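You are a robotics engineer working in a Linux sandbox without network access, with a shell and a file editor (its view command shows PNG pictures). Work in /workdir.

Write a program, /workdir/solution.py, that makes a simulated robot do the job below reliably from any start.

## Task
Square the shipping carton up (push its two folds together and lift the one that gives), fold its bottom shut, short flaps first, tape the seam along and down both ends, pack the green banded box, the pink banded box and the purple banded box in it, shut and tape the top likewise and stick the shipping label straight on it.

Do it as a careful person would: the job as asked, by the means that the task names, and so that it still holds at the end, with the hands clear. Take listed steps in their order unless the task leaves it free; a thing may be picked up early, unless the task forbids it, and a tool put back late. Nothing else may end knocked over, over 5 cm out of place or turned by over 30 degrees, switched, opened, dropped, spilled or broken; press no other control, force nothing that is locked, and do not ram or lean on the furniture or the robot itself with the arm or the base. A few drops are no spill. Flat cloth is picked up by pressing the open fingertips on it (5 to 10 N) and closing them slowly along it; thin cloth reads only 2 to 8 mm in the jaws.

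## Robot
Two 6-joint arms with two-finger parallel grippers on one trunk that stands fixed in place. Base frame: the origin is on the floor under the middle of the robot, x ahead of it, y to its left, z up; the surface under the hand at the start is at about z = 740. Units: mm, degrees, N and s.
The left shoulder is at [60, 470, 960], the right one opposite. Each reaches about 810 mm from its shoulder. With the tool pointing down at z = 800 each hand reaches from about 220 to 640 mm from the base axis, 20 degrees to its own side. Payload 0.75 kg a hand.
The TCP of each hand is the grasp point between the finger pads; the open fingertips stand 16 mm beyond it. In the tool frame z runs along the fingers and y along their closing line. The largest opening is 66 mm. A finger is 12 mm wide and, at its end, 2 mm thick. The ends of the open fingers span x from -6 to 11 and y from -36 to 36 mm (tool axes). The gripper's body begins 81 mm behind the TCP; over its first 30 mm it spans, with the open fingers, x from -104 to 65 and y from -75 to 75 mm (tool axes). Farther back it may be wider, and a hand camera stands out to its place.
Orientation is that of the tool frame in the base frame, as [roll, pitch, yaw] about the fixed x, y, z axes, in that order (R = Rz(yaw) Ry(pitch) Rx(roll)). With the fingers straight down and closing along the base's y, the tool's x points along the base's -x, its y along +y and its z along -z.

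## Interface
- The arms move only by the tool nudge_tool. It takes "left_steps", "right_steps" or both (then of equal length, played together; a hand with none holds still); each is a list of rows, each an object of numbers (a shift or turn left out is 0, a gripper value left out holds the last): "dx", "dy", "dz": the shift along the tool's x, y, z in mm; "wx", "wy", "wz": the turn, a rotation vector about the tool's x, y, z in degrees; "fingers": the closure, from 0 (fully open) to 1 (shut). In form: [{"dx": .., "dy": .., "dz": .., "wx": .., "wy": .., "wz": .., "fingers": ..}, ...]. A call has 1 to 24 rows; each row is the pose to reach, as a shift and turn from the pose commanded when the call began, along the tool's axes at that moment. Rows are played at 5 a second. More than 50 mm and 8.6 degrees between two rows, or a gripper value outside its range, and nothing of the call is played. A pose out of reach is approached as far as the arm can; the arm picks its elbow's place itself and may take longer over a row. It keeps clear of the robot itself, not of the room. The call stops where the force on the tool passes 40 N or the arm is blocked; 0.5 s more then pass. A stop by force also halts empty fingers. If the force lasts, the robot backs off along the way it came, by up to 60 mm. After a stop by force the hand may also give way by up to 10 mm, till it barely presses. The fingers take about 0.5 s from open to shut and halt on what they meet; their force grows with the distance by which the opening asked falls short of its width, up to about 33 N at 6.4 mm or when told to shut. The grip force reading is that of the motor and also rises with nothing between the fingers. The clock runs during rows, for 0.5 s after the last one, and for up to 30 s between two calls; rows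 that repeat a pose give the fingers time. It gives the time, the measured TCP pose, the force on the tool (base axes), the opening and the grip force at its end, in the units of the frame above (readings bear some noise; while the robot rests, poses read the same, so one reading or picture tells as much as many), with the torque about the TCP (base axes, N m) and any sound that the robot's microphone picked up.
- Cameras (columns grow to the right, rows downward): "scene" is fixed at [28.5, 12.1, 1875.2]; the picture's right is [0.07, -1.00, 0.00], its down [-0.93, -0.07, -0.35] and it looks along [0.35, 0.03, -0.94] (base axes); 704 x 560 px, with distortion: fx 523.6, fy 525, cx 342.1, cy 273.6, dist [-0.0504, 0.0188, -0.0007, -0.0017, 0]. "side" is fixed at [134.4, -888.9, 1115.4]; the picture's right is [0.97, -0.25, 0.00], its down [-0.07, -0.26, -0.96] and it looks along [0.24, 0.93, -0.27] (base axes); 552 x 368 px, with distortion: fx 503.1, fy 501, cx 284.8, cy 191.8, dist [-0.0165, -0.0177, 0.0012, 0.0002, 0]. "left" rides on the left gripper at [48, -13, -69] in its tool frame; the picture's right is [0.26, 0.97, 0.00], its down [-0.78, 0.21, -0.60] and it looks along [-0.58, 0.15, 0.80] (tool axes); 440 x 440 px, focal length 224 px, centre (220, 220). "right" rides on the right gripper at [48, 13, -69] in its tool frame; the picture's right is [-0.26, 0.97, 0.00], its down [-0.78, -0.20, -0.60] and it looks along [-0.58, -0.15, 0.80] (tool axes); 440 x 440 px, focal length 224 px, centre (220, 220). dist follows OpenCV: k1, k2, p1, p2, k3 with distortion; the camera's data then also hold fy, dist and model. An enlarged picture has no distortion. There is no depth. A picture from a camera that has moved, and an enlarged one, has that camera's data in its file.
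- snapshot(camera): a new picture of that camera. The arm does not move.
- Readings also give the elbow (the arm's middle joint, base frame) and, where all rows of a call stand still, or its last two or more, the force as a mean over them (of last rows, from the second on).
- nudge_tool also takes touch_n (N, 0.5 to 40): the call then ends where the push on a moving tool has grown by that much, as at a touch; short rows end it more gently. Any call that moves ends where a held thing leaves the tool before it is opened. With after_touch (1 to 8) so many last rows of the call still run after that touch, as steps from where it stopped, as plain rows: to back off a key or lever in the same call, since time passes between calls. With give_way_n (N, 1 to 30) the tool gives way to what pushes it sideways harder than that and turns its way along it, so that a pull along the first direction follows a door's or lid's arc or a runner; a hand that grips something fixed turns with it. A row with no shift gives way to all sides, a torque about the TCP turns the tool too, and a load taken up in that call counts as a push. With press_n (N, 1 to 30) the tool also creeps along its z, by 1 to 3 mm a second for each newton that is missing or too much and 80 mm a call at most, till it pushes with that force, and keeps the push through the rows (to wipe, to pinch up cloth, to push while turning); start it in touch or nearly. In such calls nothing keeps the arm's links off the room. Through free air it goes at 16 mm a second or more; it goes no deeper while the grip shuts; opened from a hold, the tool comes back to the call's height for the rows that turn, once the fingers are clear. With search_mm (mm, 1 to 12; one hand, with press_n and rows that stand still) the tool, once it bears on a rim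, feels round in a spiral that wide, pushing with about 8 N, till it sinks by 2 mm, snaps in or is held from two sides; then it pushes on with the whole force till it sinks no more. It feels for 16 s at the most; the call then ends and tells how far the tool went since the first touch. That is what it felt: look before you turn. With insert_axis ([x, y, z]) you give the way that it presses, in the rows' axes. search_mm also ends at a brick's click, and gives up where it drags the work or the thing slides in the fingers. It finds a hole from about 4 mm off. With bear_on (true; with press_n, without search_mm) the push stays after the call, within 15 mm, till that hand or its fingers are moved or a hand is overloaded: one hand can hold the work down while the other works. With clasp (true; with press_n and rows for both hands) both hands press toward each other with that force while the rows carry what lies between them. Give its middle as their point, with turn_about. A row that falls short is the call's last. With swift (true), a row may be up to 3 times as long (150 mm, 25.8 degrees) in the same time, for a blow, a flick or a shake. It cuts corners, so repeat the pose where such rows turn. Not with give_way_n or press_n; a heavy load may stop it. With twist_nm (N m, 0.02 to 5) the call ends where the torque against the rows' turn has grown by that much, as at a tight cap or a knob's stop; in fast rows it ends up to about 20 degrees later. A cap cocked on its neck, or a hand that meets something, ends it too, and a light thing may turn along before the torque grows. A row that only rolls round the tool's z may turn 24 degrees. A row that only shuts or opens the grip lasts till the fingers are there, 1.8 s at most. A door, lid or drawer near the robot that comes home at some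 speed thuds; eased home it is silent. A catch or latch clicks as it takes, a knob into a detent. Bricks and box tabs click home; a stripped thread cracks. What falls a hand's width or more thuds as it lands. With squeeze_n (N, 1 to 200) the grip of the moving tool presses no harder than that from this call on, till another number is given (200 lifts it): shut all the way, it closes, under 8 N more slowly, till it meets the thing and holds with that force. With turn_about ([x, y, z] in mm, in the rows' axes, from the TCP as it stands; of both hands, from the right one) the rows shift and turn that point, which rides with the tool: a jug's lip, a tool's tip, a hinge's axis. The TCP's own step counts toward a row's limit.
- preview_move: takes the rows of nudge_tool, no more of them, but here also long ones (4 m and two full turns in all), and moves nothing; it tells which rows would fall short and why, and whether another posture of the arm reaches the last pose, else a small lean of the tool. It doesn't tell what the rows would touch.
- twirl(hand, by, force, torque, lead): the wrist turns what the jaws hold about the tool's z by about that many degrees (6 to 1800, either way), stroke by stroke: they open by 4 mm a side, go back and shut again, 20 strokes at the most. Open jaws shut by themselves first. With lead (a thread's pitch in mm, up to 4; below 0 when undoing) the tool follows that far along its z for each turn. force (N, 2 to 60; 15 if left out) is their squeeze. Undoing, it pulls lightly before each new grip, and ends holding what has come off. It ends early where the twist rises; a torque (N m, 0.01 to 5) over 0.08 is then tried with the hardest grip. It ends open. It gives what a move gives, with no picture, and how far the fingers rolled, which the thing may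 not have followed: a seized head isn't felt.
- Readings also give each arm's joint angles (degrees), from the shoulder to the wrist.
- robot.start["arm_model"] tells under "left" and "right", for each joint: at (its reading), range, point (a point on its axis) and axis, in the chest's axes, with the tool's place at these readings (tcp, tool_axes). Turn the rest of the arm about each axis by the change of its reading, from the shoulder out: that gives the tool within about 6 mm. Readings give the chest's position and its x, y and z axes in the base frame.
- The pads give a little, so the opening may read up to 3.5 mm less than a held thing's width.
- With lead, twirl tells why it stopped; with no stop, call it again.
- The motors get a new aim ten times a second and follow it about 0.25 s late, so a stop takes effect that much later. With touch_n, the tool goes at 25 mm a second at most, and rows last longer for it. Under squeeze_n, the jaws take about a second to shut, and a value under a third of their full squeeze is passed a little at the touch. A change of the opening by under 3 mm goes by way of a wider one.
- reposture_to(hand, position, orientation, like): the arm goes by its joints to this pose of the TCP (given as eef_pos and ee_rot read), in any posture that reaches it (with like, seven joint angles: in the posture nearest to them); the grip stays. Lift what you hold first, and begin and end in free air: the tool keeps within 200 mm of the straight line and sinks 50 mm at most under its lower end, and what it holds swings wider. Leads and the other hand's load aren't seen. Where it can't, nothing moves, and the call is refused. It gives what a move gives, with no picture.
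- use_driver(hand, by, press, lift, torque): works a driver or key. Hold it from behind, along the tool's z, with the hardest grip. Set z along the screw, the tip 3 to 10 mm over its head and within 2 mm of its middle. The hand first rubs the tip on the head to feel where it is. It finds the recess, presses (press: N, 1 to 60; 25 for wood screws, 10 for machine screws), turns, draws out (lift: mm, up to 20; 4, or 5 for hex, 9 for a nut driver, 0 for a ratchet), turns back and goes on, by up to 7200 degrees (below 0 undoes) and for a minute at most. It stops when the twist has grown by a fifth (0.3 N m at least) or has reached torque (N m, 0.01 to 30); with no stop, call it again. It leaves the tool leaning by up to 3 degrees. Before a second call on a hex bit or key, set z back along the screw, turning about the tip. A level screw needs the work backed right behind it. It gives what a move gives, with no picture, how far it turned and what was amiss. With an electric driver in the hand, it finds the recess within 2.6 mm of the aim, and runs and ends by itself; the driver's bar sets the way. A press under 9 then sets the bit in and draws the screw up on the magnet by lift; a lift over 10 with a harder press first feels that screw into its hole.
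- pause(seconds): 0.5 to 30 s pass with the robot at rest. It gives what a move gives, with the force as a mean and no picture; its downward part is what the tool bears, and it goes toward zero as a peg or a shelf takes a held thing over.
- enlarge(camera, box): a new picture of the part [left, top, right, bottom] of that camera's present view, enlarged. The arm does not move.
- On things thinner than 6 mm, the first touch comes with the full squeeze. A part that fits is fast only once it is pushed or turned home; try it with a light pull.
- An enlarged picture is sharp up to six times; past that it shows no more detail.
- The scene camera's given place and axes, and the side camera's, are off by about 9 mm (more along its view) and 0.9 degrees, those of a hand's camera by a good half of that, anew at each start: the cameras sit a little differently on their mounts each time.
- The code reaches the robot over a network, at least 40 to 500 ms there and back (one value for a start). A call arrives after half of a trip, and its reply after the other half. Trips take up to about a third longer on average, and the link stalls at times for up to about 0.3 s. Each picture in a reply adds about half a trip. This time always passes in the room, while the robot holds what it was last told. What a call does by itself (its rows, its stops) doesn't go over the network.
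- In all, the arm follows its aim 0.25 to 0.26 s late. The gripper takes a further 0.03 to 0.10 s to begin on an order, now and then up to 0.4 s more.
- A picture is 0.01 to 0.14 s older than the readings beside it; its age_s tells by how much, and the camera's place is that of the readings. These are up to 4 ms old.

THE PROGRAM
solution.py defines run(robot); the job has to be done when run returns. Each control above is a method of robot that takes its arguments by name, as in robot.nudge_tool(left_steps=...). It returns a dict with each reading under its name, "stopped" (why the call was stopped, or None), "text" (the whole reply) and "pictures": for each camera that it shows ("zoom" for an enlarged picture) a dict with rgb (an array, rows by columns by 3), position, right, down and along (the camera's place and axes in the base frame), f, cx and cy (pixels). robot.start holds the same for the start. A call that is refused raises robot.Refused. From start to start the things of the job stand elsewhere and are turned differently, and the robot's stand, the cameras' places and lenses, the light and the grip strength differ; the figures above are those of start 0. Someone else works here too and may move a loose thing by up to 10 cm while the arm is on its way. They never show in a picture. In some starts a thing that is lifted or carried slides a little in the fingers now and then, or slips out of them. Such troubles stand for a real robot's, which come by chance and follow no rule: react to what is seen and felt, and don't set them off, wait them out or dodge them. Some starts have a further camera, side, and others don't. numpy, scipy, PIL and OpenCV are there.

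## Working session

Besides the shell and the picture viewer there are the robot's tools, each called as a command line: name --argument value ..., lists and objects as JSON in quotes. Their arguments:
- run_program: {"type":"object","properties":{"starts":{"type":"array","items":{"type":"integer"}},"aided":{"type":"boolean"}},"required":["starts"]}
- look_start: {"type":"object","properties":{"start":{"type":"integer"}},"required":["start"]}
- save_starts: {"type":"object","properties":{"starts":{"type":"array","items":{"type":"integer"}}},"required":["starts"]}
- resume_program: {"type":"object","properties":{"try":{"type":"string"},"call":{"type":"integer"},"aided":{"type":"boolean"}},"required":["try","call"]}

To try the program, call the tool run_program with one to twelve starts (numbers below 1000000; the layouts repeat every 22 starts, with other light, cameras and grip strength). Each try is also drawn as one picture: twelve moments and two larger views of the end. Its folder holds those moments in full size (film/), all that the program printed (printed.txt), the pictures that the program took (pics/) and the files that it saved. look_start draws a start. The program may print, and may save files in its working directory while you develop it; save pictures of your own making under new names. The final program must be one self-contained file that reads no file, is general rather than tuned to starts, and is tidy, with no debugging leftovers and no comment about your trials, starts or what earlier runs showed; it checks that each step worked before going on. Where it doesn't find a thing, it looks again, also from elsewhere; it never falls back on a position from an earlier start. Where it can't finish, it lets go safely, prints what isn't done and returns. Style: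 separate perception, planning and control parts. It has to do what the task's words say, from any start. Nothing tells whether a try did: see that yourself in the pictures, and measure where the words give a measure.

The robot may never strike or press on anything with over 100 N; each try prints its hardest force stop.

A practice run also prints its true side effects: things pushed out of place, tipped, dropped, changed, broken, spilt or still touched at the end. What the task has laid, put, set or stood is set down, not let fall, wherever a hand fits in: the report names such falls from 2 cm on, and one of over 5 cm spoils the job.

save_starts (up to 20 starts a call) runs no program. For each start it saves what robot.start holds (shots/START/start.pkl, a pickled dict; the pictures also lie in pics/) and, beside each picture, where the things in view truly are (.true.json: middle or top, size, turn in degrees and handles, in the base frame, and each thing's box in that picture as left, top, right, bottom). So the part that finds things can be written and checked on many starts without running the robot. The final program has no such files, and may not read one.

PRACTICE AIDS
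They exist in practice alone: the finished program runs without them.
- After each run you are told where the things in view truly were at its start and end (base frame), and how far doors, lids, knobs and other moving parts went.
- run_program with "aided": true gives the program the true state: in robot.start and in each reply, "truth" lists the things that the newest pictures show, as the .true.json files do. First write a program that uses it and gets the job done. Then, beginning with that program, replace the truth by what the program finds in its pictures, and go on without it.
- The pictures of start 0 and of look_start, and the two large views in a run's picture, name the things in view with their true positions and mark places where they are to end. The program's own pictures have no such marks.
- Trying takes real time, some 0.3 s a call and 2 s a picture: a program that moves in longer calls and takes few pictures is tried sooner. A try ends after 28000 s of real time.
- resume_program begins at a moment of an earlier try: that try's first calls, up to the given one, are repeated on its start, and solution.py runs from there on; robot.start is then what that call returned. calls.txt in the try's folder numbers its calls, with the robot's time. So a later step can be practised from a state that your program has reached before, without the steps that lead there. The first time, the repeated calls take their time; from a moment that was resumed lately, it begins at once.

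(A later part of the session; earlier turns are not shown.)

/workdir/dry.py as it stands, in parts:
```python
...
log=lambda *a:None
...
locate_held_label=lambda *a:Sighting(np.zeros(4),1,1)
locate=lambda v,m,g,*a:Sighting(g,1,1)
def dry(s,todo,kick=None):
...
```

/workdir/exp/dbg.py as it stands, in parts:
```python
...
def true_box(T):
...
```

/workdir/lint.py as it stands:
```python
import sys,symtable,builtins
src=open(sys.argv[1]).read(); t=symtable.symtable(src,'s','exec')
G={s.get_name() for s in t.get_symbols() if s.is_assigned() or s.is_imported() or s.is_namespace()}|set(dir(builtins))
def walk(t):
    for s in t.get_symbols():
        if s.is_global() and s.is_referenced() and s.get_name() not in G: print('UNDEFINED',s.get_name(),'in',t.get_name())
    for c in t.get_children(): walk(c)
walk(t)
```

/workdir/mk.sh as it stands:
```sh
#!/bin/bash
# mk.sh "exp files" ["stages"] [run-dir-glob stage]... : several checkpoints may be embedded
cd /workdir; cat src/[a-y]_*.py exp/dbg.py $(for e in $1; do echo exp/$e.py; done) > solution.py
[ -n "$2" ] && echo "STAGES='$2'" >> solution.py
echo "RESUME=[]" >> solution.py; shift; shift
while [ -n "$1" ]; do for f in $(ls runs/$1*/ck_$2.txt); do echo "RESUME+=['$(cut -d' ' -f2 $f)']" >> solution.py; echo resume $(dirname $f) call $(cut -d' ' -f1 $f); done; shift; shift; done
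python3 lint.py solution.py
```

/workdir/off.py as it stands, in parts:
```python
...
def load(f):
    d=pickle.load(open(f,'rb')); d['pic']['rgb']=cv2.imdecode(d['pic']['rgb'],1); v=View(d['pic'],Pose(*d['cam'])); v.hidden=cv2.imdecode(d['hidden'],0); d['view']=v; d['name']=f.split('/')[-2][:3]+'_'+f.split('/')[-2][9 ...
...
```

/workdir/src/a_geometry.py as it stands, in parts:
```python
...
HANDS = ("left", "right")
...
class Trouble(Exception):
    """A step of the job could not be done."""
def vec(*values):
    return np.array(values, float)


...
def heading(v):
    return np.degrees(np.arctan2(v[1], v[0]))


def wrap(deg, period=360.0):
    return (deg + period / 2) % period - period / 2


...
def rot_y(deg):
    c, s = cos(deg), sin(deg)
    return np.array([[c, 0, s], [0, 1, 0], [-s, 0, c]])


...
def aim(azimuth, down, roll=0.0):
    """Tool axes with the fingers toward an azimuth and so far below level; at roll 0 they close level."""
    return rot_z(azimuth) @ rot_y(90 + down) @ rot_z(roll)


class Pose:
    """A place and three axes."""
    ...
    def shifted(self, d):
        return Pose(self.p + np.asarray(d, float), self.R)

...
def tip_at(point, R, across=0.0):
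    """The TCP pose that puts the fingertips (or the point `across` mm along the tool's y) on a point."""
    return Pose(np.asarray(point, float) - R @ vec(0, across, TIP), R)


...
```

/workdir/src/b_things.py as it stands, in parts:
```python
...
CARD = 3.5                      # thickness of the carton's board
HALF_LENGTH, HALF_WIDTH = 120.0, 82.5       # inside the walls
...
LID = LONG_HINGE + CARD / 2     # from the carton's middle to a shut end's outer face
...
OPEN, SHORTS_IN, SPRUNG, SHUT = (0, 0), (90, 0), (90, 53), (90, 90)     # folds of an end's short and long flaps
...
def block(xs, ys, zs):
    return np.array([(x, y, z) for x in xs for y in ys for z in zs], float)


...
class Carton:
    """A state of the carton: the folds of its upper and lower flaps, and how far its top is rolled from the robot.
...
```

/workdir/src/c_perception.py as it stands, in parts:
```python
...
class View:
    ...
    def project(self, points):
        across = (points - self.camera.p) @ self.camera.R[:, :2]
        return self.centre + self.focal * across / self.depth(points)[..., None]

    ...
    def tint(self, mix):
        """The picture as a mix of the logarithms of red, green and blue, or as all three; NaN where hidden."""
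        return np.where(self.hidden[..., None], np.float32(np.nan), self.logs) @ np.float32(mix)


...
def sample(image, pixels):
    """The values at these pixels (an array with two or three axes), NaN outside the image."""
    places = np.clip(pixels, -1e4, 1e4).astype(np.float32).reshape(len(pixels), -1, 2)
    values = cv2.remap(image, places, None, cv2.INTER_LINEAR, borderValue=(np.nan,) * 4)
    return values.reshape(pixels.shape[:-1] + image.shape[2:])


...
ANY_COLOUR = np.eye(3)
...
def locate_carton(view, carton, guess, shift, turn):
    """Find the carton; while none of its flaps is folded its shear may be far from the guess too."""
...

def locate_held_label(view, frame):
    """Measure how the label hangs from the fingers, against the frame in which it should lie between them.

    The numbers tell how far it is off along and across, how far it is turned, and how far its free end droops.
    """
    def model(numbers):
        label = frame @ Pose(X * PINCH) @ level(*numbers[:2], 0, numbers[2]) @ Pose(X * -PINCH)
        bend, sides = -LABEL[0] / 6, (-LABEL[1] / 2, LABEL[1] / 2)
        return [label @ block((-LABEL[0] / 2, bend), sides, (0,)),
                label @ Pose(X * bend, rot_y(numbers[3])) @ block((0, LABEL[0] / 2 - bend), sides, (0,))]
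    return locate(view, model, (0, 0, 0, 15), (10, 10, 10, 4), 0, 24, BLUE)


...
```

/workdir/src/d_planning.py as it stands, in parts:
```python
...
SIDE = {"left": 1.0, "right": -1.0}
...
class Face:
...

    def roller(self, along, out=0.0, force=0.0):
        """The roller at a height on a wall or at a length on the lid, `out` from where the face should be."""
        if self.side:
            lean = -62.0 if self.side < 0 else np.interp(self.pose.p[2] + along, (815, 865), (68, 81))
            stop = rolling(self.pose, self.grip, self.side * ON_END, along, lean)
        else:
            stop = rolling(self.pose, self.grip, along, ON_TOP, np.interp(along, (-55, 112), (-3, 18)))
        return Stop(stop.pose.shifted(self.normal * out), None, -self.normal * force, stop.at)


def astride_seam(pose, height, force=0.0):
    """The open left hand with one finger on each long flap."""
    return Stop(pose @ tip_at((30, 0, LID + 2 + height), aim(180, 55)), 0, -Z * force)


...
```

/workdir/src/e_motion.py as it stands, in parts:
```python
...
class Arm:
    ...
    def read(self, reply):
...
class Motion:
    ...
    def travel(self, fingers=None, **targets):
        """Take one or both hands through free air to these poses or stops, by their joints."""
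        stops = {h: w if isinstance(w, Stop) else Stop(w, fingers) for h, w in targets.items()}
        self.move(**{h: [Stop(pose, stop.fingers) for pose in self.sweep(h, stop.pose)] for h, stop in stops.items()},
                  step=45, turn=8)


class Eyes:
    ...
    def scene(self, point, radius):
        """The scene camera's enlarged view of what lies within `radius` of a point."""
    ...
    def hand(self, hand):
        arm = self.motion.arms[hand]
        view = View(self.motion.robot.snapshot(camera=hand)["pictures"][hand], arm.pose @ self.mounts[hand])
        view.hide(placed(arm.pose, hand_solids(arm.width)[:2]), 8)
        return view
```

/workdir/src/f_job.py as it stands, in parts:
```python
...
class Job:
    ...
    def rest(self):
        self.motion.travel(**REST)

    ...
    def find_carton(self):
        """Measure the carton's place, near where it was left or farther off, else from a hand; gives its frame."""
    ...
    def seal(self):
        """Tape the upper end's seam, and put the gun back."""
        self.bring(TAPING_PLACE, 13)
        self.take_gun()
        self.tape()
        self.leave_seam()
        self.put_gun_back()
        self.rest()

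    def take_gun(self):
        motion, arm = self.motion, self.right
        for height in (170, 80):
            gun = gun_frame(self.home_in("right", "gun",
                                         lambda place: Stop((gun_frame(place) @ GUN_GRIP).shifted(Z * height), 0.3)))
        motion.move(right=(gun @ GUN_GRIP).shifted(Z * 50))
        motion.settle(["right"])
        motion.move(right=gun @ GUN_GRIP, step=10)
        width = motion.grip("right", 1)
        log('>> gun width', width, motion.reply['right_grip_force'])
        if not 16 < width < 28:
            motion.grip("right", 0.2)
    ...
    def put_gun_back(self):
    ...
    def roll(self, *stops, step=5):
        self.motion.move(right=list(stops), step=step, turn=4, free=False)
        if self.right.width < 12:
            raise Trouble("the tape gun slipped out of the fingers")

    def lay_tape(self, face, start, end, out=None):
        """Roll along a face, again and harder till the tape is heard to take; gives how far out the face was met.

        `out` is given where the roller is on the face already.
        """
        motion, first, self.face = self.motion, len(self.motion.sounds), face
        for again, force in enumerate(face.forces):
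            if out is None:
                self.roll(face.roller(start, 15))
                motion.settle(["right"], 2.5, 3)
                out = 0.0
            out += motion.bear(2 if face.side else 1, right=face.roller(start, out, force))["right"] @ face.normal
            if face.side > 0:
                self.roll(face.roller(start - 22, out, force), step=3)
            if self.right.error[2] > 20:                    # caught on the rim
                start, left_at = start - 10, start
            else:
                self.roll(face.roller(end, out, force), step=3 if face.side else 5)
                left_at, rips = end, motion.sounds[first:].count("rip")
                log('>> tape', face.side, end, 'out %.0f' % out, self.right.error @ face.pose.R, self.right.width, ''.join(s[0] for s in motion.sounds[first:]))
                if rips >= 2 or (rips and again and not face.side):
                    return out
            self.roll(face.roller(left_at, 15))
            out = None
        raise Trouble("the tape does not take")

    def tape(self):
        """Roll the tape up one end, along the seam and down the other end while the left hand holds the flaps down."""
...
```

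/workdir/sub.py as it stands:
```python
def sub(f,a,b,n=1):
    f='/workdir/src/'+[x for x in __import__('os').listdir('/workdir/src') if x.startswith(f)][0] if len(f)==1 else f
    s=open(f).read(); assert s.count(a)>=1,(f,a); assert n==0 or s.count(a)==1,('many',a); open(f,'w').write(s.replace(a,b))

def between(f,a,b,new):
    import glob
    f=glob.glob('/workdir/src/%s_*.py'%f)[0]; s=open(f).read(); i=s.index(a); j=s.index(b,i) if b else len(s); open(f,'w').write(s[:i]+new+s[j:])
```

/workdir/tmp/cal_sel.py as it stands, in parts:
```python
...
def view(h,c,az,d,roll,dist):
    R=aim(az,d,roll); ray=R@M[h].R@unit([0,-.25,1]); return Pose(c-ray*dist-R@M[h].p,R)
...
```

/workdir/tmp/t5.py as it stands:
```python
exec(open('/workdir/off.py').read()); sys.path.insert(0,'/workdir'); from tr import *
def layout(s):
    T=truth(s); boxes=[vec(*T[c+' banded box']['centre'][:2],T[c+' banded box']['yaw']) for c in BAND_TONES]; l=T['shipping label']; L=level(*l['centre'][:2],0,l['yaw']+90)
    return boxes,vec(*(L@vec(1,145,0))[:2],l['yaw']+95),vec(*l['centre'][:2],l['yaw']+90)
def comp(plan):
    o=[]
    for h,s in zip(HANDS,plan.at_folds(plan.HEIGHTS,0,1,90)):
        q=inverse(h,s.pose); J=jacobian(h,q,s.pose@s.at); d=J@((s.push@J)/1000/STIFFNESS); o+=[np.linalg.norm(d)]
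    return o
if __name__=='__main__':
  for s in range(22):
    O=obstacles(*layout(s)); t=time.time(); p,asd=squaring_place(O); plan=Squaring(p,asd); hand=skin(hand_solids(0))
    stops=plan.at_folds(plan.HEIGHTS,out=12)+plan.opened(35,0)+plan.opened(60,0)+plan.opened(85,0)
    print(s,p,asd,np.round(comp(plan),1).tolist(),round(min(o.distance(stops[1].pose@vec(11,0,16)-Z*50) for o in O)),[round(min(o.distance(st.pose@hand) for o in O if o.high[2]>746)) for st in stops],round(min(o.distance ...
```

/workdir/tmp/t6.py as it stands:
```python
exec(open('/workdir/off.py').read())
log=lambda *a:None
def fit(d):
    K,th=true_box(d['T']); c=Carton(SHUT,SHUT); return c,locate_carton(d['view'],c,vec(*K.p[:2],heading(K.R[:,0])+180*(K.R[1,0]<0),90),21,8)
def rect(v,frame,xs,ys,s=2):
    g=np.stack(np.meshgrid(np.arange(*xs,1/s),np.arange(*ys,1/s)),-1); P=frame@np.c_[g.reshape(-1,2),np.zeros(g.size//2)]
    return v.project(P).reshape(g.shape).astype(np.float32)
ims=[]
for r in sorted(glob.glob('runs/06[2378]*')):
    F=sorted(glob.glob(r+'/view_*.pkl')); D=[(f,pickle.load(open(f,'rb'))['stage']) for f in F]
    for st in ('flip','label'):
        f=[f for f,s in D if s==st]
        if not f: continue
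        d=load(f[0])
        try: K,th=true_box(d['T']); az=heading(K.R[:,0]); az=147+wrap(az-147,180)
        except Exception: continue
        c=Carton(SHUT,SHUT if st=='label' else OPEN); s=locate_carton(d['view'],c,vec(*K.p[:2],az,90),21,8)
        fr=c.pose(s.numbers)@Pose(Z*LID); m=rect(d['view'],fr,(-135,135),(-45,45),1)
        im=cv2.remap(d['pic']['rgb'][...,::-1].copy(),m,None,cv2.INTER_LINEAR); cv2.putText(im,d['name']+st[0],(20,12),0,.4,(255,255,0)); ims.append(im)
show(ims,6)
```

```bash
cd /workdir && cat > tmp/e.py <<'E'
from sub import sub, between
sub('c','''def locate_held_label(''','''def tape_tones(view, track, stations):
    """By how much the hue on a track (the x axis of a frame) differs from the card's beside it, at each station."""
    logs, patch = view.tint(ANY_COLOUR), block(range(-4, 5, 2), (-2, 0, 2), (0,))

    def hues(y):
        seen = sample(logs, view.project(track @ (block(stations, (y,), (0,))[:, None] + patch))).mean(axis=1)
        return seen - seen.mean(axis=1, keepdims=True)
    steps = [np.linalg.norm(hues(side * 14) - hues(side * 34), axis=1) for side in (1, -1)]
    return np.fmax(*steps)


def bare_on_lid(view, pose):
    """Whether a stretch of the seam is seen to lack tape."""
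    log('>> lid tones', (tape_tones(view, pose.shifted(Z * LID), range(-110, 111, 20)) * 1000).round())
    return (tape_tones(view, pose.shifted(Z * LID), range(-110, 111, 20)) < 0.027).any()


def bare_on_end(view, pose, side):
    """Whether the tape is seen not to run unbroken down this end."""
    log('>> end tones', (tape_tones(view, pose @ Pose(X * side * (HALF_LENGTH + CARD), rot_y(-90)), (18, 36, 55)) * 1000).round())
    return (tape_tones(view, pose @ Pose(X * side * (HALF_LENGTH + CARD), rot_y(-90)), (18, 36, 55)) < 0.07).any()


def locate_held_label(''')
sub('d','''def astride_seam(''','''def viewing_ends(pose):
    """Each hand's camera facing an end of the carton."""
    return {"left": pose @ tip_at((175, 0, 75), aim(180, 60)), "right": pose @ tip_at((-165, 20, 75), aim(-20, 60))}


def astride_seam(''')
sub('d','''    def roller(self, along, out=0.0, force=0.0):
        """The roller at a height on a wall or at a length on the lid, `out` from where the face should be."""
''','''    def roller(self, along, out=0.0, force=0.0, under_way=False):
        """The roller at a height on a wall or at a length on the lid, `out` from where the face should be."""
        push = -self.normal * force + self.pose.R @ X * force * 0.08 * (under_way and not self.side)     # against its drag
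''')
sub('d',"None, -self.normal * force, stop.at)","None, push, stop.at)")
sub('f',"self.roll(face.roller(end, out, force), step=3 if face.side else 5)","self.roll(face.roller(end, out, force, True), step=3 if face.side else 5)")
sub('f','''        self.put_gun_back()
        self.rest()

''','''        self.put_gun_back()
        self.rest()
        self.check_tape()

    def check_tape(self):
        pose = self.find_carton()
        bare = [bare_on_lid(self.eyes.scene(pose.p, 170), pose)]
        self.motion.travel(0, **viewing_ends(pose))
        bare += [bare_on_end(self.eyes.hand(hand), pose, SIDE[hand]) for hand in HANDS]
        self.rest()
        if any(bare):
            raise Trouble("the tape has a gap")

''')
E
PYTHONPATH=. python3 tmp/e.py; ./mk.sh ""; grep -n "__matmul__" -A8 src/a_geometry.py; sed -i 's/^locate=lambda/bare_on_lid=bare_on_end=lambda *a:False\nlocate=lambda/' dry.py; OMP_NUM_THREADS=1 python3 dry.py 0 1 5 8 10 16 | cut -c1-170
```

```text
93:    def __matmul__(self, other):
94-        if isinstance(other, Pose):
95-            return Pose(self.p + self.R @ other.p, self.R @ other.R)
96-        return self.p + np.asarray(other, float) @ self.R.T
97-
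98-    def inverse(self):
99-        return Pose(-self.R.T @ self.p, self.R.T)
100-
101-    def shifted(self, d):
start r slack n1 13@16 | 
square l box n1 0@8 | open_sleeve: outcome = self.raise_fold(plan, wanted)
square r board n1 -3@8 | open_sleeve: outcome = self.raise_fold(plan, wanted)
bottom l carton n6 5@0 5@1 5@5 5@8 | crease_longs: motion.together([shifted(clear, along * 150 + Z * 30, along 
bottom r carton n6 5@0 5@1 5@5 5@8 | crease_longs: motion.together([shifted(clear, along * 150 + Z * 30, along 
seal r plate n3 1@5 1@10 3@8 | put_gun_back: motion.move(right=[pivot[0].shifted(Z * -2)] * 2, free=False
seal r q5 n2 10@10 12@1 | take_gun: motion.move(right=(gun @ GUN_GRIP).shifted(Z * 50))
green l carton n6 -2@0 -2@1 -2@5 -2@8 | lower_box: motion.move(left=[back, back.shifted(Z * 120)], step=12)
pink l carton n6 -2@0 -2@1 -2@5 -2@8 | lower_box: motion.move(left=[back, back.shifted(Z * 120)], step=12)
purple l carton n6 -2@0 -2@1 -2@5 -2@8 | lower_box: motion.move(left=[back, back.shifted(Z * 120)], step=12)
purple l slack n1 19@0 | take_box: motion.move(left=grasp.shifted((Z - grasp.R @ Y * grasp.R[2,
top l carton n6 -1@0 -1@1 -1@5 -1@8 | crease_longs: motion.together([shifted(clear, along * 150 + Z * 30, along 
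top r carton n6 -1@0 -1@1 -1@5 -1@8 | crease_longs: motion.together([shifted(clear, along * 150 + Z * 30, along 
seal2 gun-plate n6 6@0 6@1 6@5 6@8 | leave_seam: self.roll(off, rolling(pose, self.gun_grip, x, 120, np.inter
seal2 l q5 n6 13@0 13@1 13@5 13@8 | carry: motion.together([carrying(pose.toward(end, t), force, lift=l
seal2 r plate n3 1@5 1@10 3@8 | put_gun_back: motion.move(right=[pivot[0].shifted(Z * -2)] * 2, free=False
seal2 r q5 n2 10@10 12@1 | take_gun: motion.move(right=(gun @ GUN_GRIP).shifted(Z * 50))
label r plate n3 2@5 4@8 4@10 | take_label: motion.move(right=before)
```

```bash
cd /workdir && sed -n '/^def touch/,/^# -- Taping/p' src/d_planning.py; cat > tmp/t10.py <<'E'
exec(open('/workdir/tmp/t6.py').read().split('ims=[]')[0])
V=[]
for r in sorted(glob.glob('runs/06[2378]*')):
    F=sorted(glob.glob(r+'/view_*.pkl')); D=[(f,pickle.load(open(f,'rb'))['stage']) for f in F]
    for st in ('flip','label'):
        f=[f for f,s in D if s==st]
        if not f: continue
        d=load(f[0])
        try: K,th=true_box(d['T']); az=147+wrap(heading(K.R[:,0])-147,180)
        except Exception: continue
        c=Carton(SHUT,SHUT if st=='label' else OPEN); s=locate_carton(d['view'],c,vec(*K.p[:2],az,90),21,8)
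        V+=[(round(float(t),3),d['name'],k) for k,t in enumerate(tape_tones(d['view'],c.pose(s.numbers).shifted(Z*LID),range(-110,111,20)))]
print(sorted(V)[:6])
E
OMP_NUM_THREADS=1 python3 tmp/t10.py
```

```text
def touch(frame, point, normal, R, force=0.0, width=0.0):
    """The shut fingertips, or one of the open ones, pressing on a point of a face (all given in a frame)."""
    contact = vec(4.5, width / 2 + 1 if width else 0, TIP)
    clear = np.abs(R.T @ normal) @ vec(6.5, 1 if width else 2, 0)
    return Stop(frame @ Pose(point + normal * clear - R @ contact, R), closure(width), -frame.R @ normal * force, contact)


def flap_spot(out, angle, reach, side, gap=0.0):
    """A point of an upper flap's outer face and its normal; `out` points from the carton's middle to the flap's wall."""
    half, hinge = (HALF_LENGTH, SHORT_HINGE) if out[0] else (HALF_WIDTH, LONG_HINGE)
    normal = out * cos(angle) + Z * sin(angle)
    along = Z * cos(angle) - out * sin(angle)
    return out * (half + CARD / 2) + Z * hinge + along * reach + normal * (CARD / 2 + gap) + np.cross(Z, out) * side, normal


# -- Squaring
FLAT_HEIGHTS = {"left": 10.4, "right": 13.4}            # of the flat carton's upper face, above the table
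TABLE_FRICTION = 0.4


def on_flat(place, force=0.0, lift=0.0):
    """Both fingertips on the flat carton at an (x, y, azimuth)."""
    frame = level(place[0], place[1], TABLE, place[2])
    return tuple(touch(frame, vec(s * 125, 0, FLAT_HEIGHTS[h] + lift), Z, rot_z(-place[2]) @ aim(-s * 90, 75), force)
                 for h, s in SIDE.items())


FLAT_RIM = np.vstack([block(np.linspace(-204, 204, 25), (-149, 149), (TABLE,)),
                      block((-204, 204), np.linspace(-149, 149, 19), (TABLE,))])


def flat_room(places, round_it):
    """How far the flat carton stays from the things round it, at each of these (x, y, azimuth)."""
    rims = np.array([level(x, y, 0, azimuth) @ FLAT_RIM for x, y, azimuth in places])
    return np.min([thing.distance(rims) for thing in round_it], axis=0)


def dragging(start, end, round_it, force):
    """Pairs of waypoints that slide the flat carton past the things round it, against the table's friction."""
    def route(via):
        return np.vstack([np.linspace(start[:3], via, 5), np.linspace(via, end, 5)[1:]])

    def merit(places):
        length = np.linalg.norm(np.diff(places, axis=0) * (1, 1, 2.5), axis=1).sum()
        return np.minimum(flat_room(places, round_it), 8).sum() - 0.05 * length
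    vias = (start[:3] + end) / 2 + block(range(-40, 41, 20), range(-40, 41, 20), (-12, -6, 0, 6, 12))
    pairs = [on_flat(place, force) for place in max(map(route, vias), key=merit)]
    for before, after in zip(pairs, pairs[1:]):
        for a, b in zip(before, after):
            way = b.pose.p - a.pose.p
            b.push += TABLE_FRICTION * force * way / (np.linalg.norm(way) + 1)
    return pairs[1:]


class Squaring:
    """The fingertips at the two folds of a flat carton, `aside` toward the robot from their middles.

    Lengths run from the middle of the wall that stays down.
    """

    LEFT_FOLD, RIGHT_FOLD = 126.0, -287.0
    END = vec(378, -10, 90)             # where the carton is slid to while it opens
    PARTED, SQUARE = 25.0, 80.0         # shears from which the carton counts as open, and as square
    HEIGHTS = {"left": TABLE + 3.5, "right": TABLE + 8.3}

    def __init__(self, place, aside):
        self.frame = level(place[0], place[1], 0, place[2]) @ Pose(X * HALF_WIDTH * cos(place[3]))
        self.end = level(*self.END[:2], 0, self.END[2]) if place[3] < self.PARTED else self.frame
        self.aside = aside

    def finger(self, hand, along, height, pitch, push=(0, 0), slid=0.0):
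        frame = self.frame.toward(self.end, slid)
        pose = frame @ tip_at((along, self.aside, height), aim(90 + 90 * SIDE[hand], pitch))
        return Stop(pose, 1, frame.R @ vec(push[0], 0, push[1]))

    def at_folds(self, heights, out=0.0, force=0.0, rise=0.0):
        """Pushing the folds together, the right one raised by `rise`."""
        span = np.sqrt((self.LEFT_FOLD - self.RIGHT_FOLD) ** 2 - (rise + 7 * (rise > 0)) ** 2)
        pitch = np.interp(rise, (0, 20, 45, 70), (75, 72, 66, 64))
        return (self.finger("left", self.LEFT_FOLD + out, heights["left"], 90, (-force, 0)),
                self.finger("right", self.LEFT_FOLD - span - out, heights["right"] + rise, pitch, (force, 0)))

    def beside_folds(self, force):
        """Pressing on the table just outside the folds."""
        return (self.finger("left", self.LEFT_FOLD + 8, TABLE + 1.2, 90, (0, -force)),
                self.finger("right", self.RIGHT_FOLD - 8, TABLE + 3.3, 75, (0, -force)))

    def opened(self, angle, force, out=0.0):
        """The walls at this angle to each other; past square the carton rolls over its right lower edge."""
        slid = np.interp(angle, (35, 62), (0, 1))
        reach = np.interp(angle, (60, 85), (165, 153))
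        left_pitch, right_pitch = np.interp(angle, (40, 75), (88, 46)), np.interp(angle, (30, 88), (64, 60))
        roll = max(0, angle - 92)
        wall = angle - roll
        edge = vec(-HALF_LENGTH, TABLE + 4)
        above = 11 * cos(left_pitch) + np.interp(angle, (40, 62), (-2, 1.5))
        left = edge + 2 * HALF_LENGTH * vec(cos(roll), sin(roll)) + (4 + out, above + out)
        off = 4 * vec(sin(wall), cos(wall)) if reach < 160 else vec(3, 0)
        right = edge + reach * vec(-cos(wall), sin(wall)) - off - (out, 0)
        push = unit(right - left) * force
        return self.finger("left", *left, left_pitch, push, slid), self.finger("right", *right, right_pitch, -push, slid)


def skin(solids):
    """Corners of the solids and points between them."""
    return np.vstack([(solid[:, None] + solid[None]).reshape(-1, 3) / 2 for solid in solids])


def squaring_place(round_it):
    """The flat carton's place and the hands' `aside` that leave most room, near the middle between the arms."""
    hand = np.unique(skin(hand_solids(0)).round(), axis=0)
    tall = [thing for thing in round_it if thing.high[2] > BOARDS]
    places = block(range(358, 419, 10), range(0, 71, 5), range(78, 103, 3))
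    frames = [level(x, y, 0, azimuth) for x, y, azimuth in places]
    offside = 0.03 * np.hypot(places[:, 0] - 378, places[:, 1] - 30) + 0.1 * abs(places[:, 2] - 90)
    levers = np.array([max((frame.inverse() @ shoulder)[1] for shoulder in SHOULDER.values()) for frame in frames])
    beside_carton = flat_room(places, round_it) + 2

    def room(points, things):
        points = np.array([frame @ points for frame in frames])
        return np.min([thing.distance(points) for thing in things], axis=0)

    def merit(aside):
        plan = Squaring((0, 0, 0, FLAT_SHEAR), aside)
        left, right = (stop.pose @ hand for stop in plan.at_folds(plan.HEIGHTS, out=9))
        fingertip = right[right[:, 2] < BOARDS + 6] - Z * 50
        tightest = np.min([room(left, tall) + 6, room(right, tall) + 4, room(fingertip, round_it) + 8, beside_carton], axis=0)
        # The waists are the softest joints, so the line of the push has to pass near both shoulders
        return np.minimum(tightest, 16) - offside - 0.2 * np.maximum(levers - aside - 345, 0) - 0.02 * abs(aside - 20)
    asides = (0, 20, 40)
    merits = np.array([merit(aside) for aside in asides])
    which, where = np.unravel_index(merits.argmax(), merits.shape)
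    return places[where], asides[which]


# -- Moving the carton between the hands
FOLDING_PLACE, PACKING_PLACE, TAPING_PLACE = vec(368, 20, 90), vec(360, 95, 90), vec(355, -28, 147)
TURNING_PLACE, TURNED_PLACE = vec(375, 25, 90), vec(365, 10, 90)
END_WALL = HALF_LENGTH + CARD + 1


def carrying(pose, force=0.0, out=0.0, lift=0.0):
    """The shut fingertips on the short walls of the standing carton, so high that the hands pass over open flaps."""
    turn = (heading(pose.R[:, 0]), (90, 148))
    axes = {"left": aim(np.interp(*turn, (-90, -52)), 58), "right": aim(np.interp(*turn, (90, 113)), 53)}
    return tuple(Stop(eased(h, tip_at(pose @ vec(s * (END_WALL + out), 0, 42 + lift), axes[h])), 1, -s * force * pose.R[:, 0])
                 for h, s in SIDE.items())


def round_flaps(carton, place, width, lift=0.0):
    """Each hand round the top of a short flap of the standing sleeve, which shears at a touch if it is not held so."""
    pose = carton.pose(place)
    walls = [pose @ level(s * HALF_LENGTH, 0, SHORT_HINGE + FLAP + lift, 90 - place[3]) for s in SIDE.values()]
    return tuple(Stop(wall @ Pose((s * CARD / 2, 15, -12), aim(-90, 72)), closure(width)) for wall, s in zip(walls, SIDE.values()))


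class Turn:
    """A way to turn the carton about its length, with spread fingers on a spot of each short wall.

    The stages tell the angle turned, the height of the carton's middle and the hands' pitch about their fingertips.
    """

    def __init__(self, roll, spot, fingers, stages):
        self.roll, self.spot, self.fingers, self.stages = roll, spot, fingers, stages

    def hands(self, pose, stage, force=0.0, out=0.0, lift=0.0):
        """`pose` is the level frame at the carton's middle."""
        angle, _, pitch = self.stages[stage]
        frame = pose.shifted(Z * lift) @ Pose(R=rot_x(angle))
        return tuple(Stop(frame @ tip_at((s * (END_WALL + out), *self.spot), rot_x(self.roll) @ aim(90 + 90 * s, pitch)),
                          self.fingers, -s * force * pose.R[:, 0]) for s in SIDE.values())

    def path(self, start, end, force):
        poses = [start.toward(end, (angle / self.stages[-1][0]) ** 2) for angle, _, _ in self.stages]
        return [self.hands(pose, k, force, lift=self.stages[k][1] - pose.p[2]) for k, pose in enumerate(poses)]


# The open sleeve shears at a touch, so the fingers that stand it up are spread across it as well as along it
STAND_UP = Turn(45, (20, 25), 0.1, ((0, 840, 45), (15, 876, 40), (30, 904, 25), (60, 928, -8), (90, 903, -30)))
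TURN_OVER = Turn(180, (0, -12), 0.45, ((0, 914, -43), (-10, 935, -40), (-45, 935, -25), (-90, 935, 0), (-135, 935, 25),
                                       (-150, 935, 31), (-170, 870, 38), (-180, 826, 43)))


# -- Folding
def on_short_flaps(pose, angle, force=0.0, gap=0.0, reach=None):
    """Both hands from the robot's side on the short flaps; they follow them well into the empty carton."""
    reach = reach or np.interp(angle, (30, 60, 135), (60, 50, 32))
    R, spread = aim(-90, np.interp(angle, (30, 100), (65, 80))), np.interp(angle, (95, 135), (8, 0))
    return tuple(touch(pose, *flap_spot(s * X, angle, reach, -s * 8, gap), rot_y(s * spread) @ R, force)
                 for s in SIDE.values())


def on_far_flap(pose, angle, force=0.0, gap=0.0):
    return touch(pose, *flap_spot(-Y, angle, 64, 42, gap), aim(165, 35), force)


def on_near_flap(pose, angle, force=0.0, gap=0.0):
    """On the empty carton it is right opposite the other hand, as the carton would spin between them otherwise."""
    side, R = (35, aim(-50, 62)) if pose.p[2] < TABLE + FLAP else (-42, aim(-35, 45))
    return touch(pose, *flap_spot(Y, angle, 64, side, gap), R, force)


def on_long_flaps(pose, angle, force=0.0, gap=0.0):
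    return on_far_flap(pose, angle, force, gap), on_near_flap(pose, angle, force, gap)


def on_left_flap(pose, angle, force=0.0, gap=0.0, roll=0.0, width=66.0, side_force=0.0):
    """One finger of the open left hand on the short flap; rolled, the other finger draws the near long flap in."""
    reach = np.interp(angle, (30, 90), (46, 36))
    stop = touch(pose, *flap_spot(X, angle, reach, 42, gap), aim(180, 30, -roll), force, width)
    return Stop(stop.pose, stop.fingers, stop.push - pose.R @ Y * side_force, stop.at)


def on_right_flap(pose, angle, force=0.0, gap=0.0):
    return touch(pose, *flap_spot(-X, angle, 46, 25, gap), aim(0, 30), force)


# -- Taping
[(0.028, '068_60#464', 11), (0.043, '062_42#200', 6), (0.045, '067_52#213', 11), (0.045, '068_59#502', 6), (0.046, '062_54#199', 6), (0.046, '067_56#203', 7)]
```

```bash
cd /workdir && ls && wc -l src/*.py && cat mk.sh
```

```text
dry.py
exp
kin.py
lg.sh
lint.py
mk.sh
mm.py
mont.py
off.py
old
pics
pv.sh
runs
shots
sm.sh
solution.py
src
start0
sub.py
tmp
tr.py
   170 src/a_geometry.py
   121 src/b_things.py
   362 src/c_perception.py
   393 src/d_planning.py
   275 src/e_motion.py
   749 src/f_job.py
  2070 total
#!/bin/bash
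# mk.sh "exp files" ["stages"] [run-dir-glob stage]... : several checkpoints may be embedded
cd /workdir; cat src/[a-y]_*.py exp/dbg.py $(for e in $1; do echo exp/$e.py; done) > solution.py
[ -n "$2" ] && echo "STAGES='$2'" >> solution.py
echo "RESUME=[]" >> solution.py; shift; shift
while [ -n "$1" ]; do for f in $(ls runs/$1*/ck_$2.txt); do echo "RESUME+=['$(cut -d' ' -f2 $f)']" >> solution.py; echo resume $(dirname $f) call $(cut -d' ' -f1 $f); done; shift; shift; done
python3 lint.py solution.py
```

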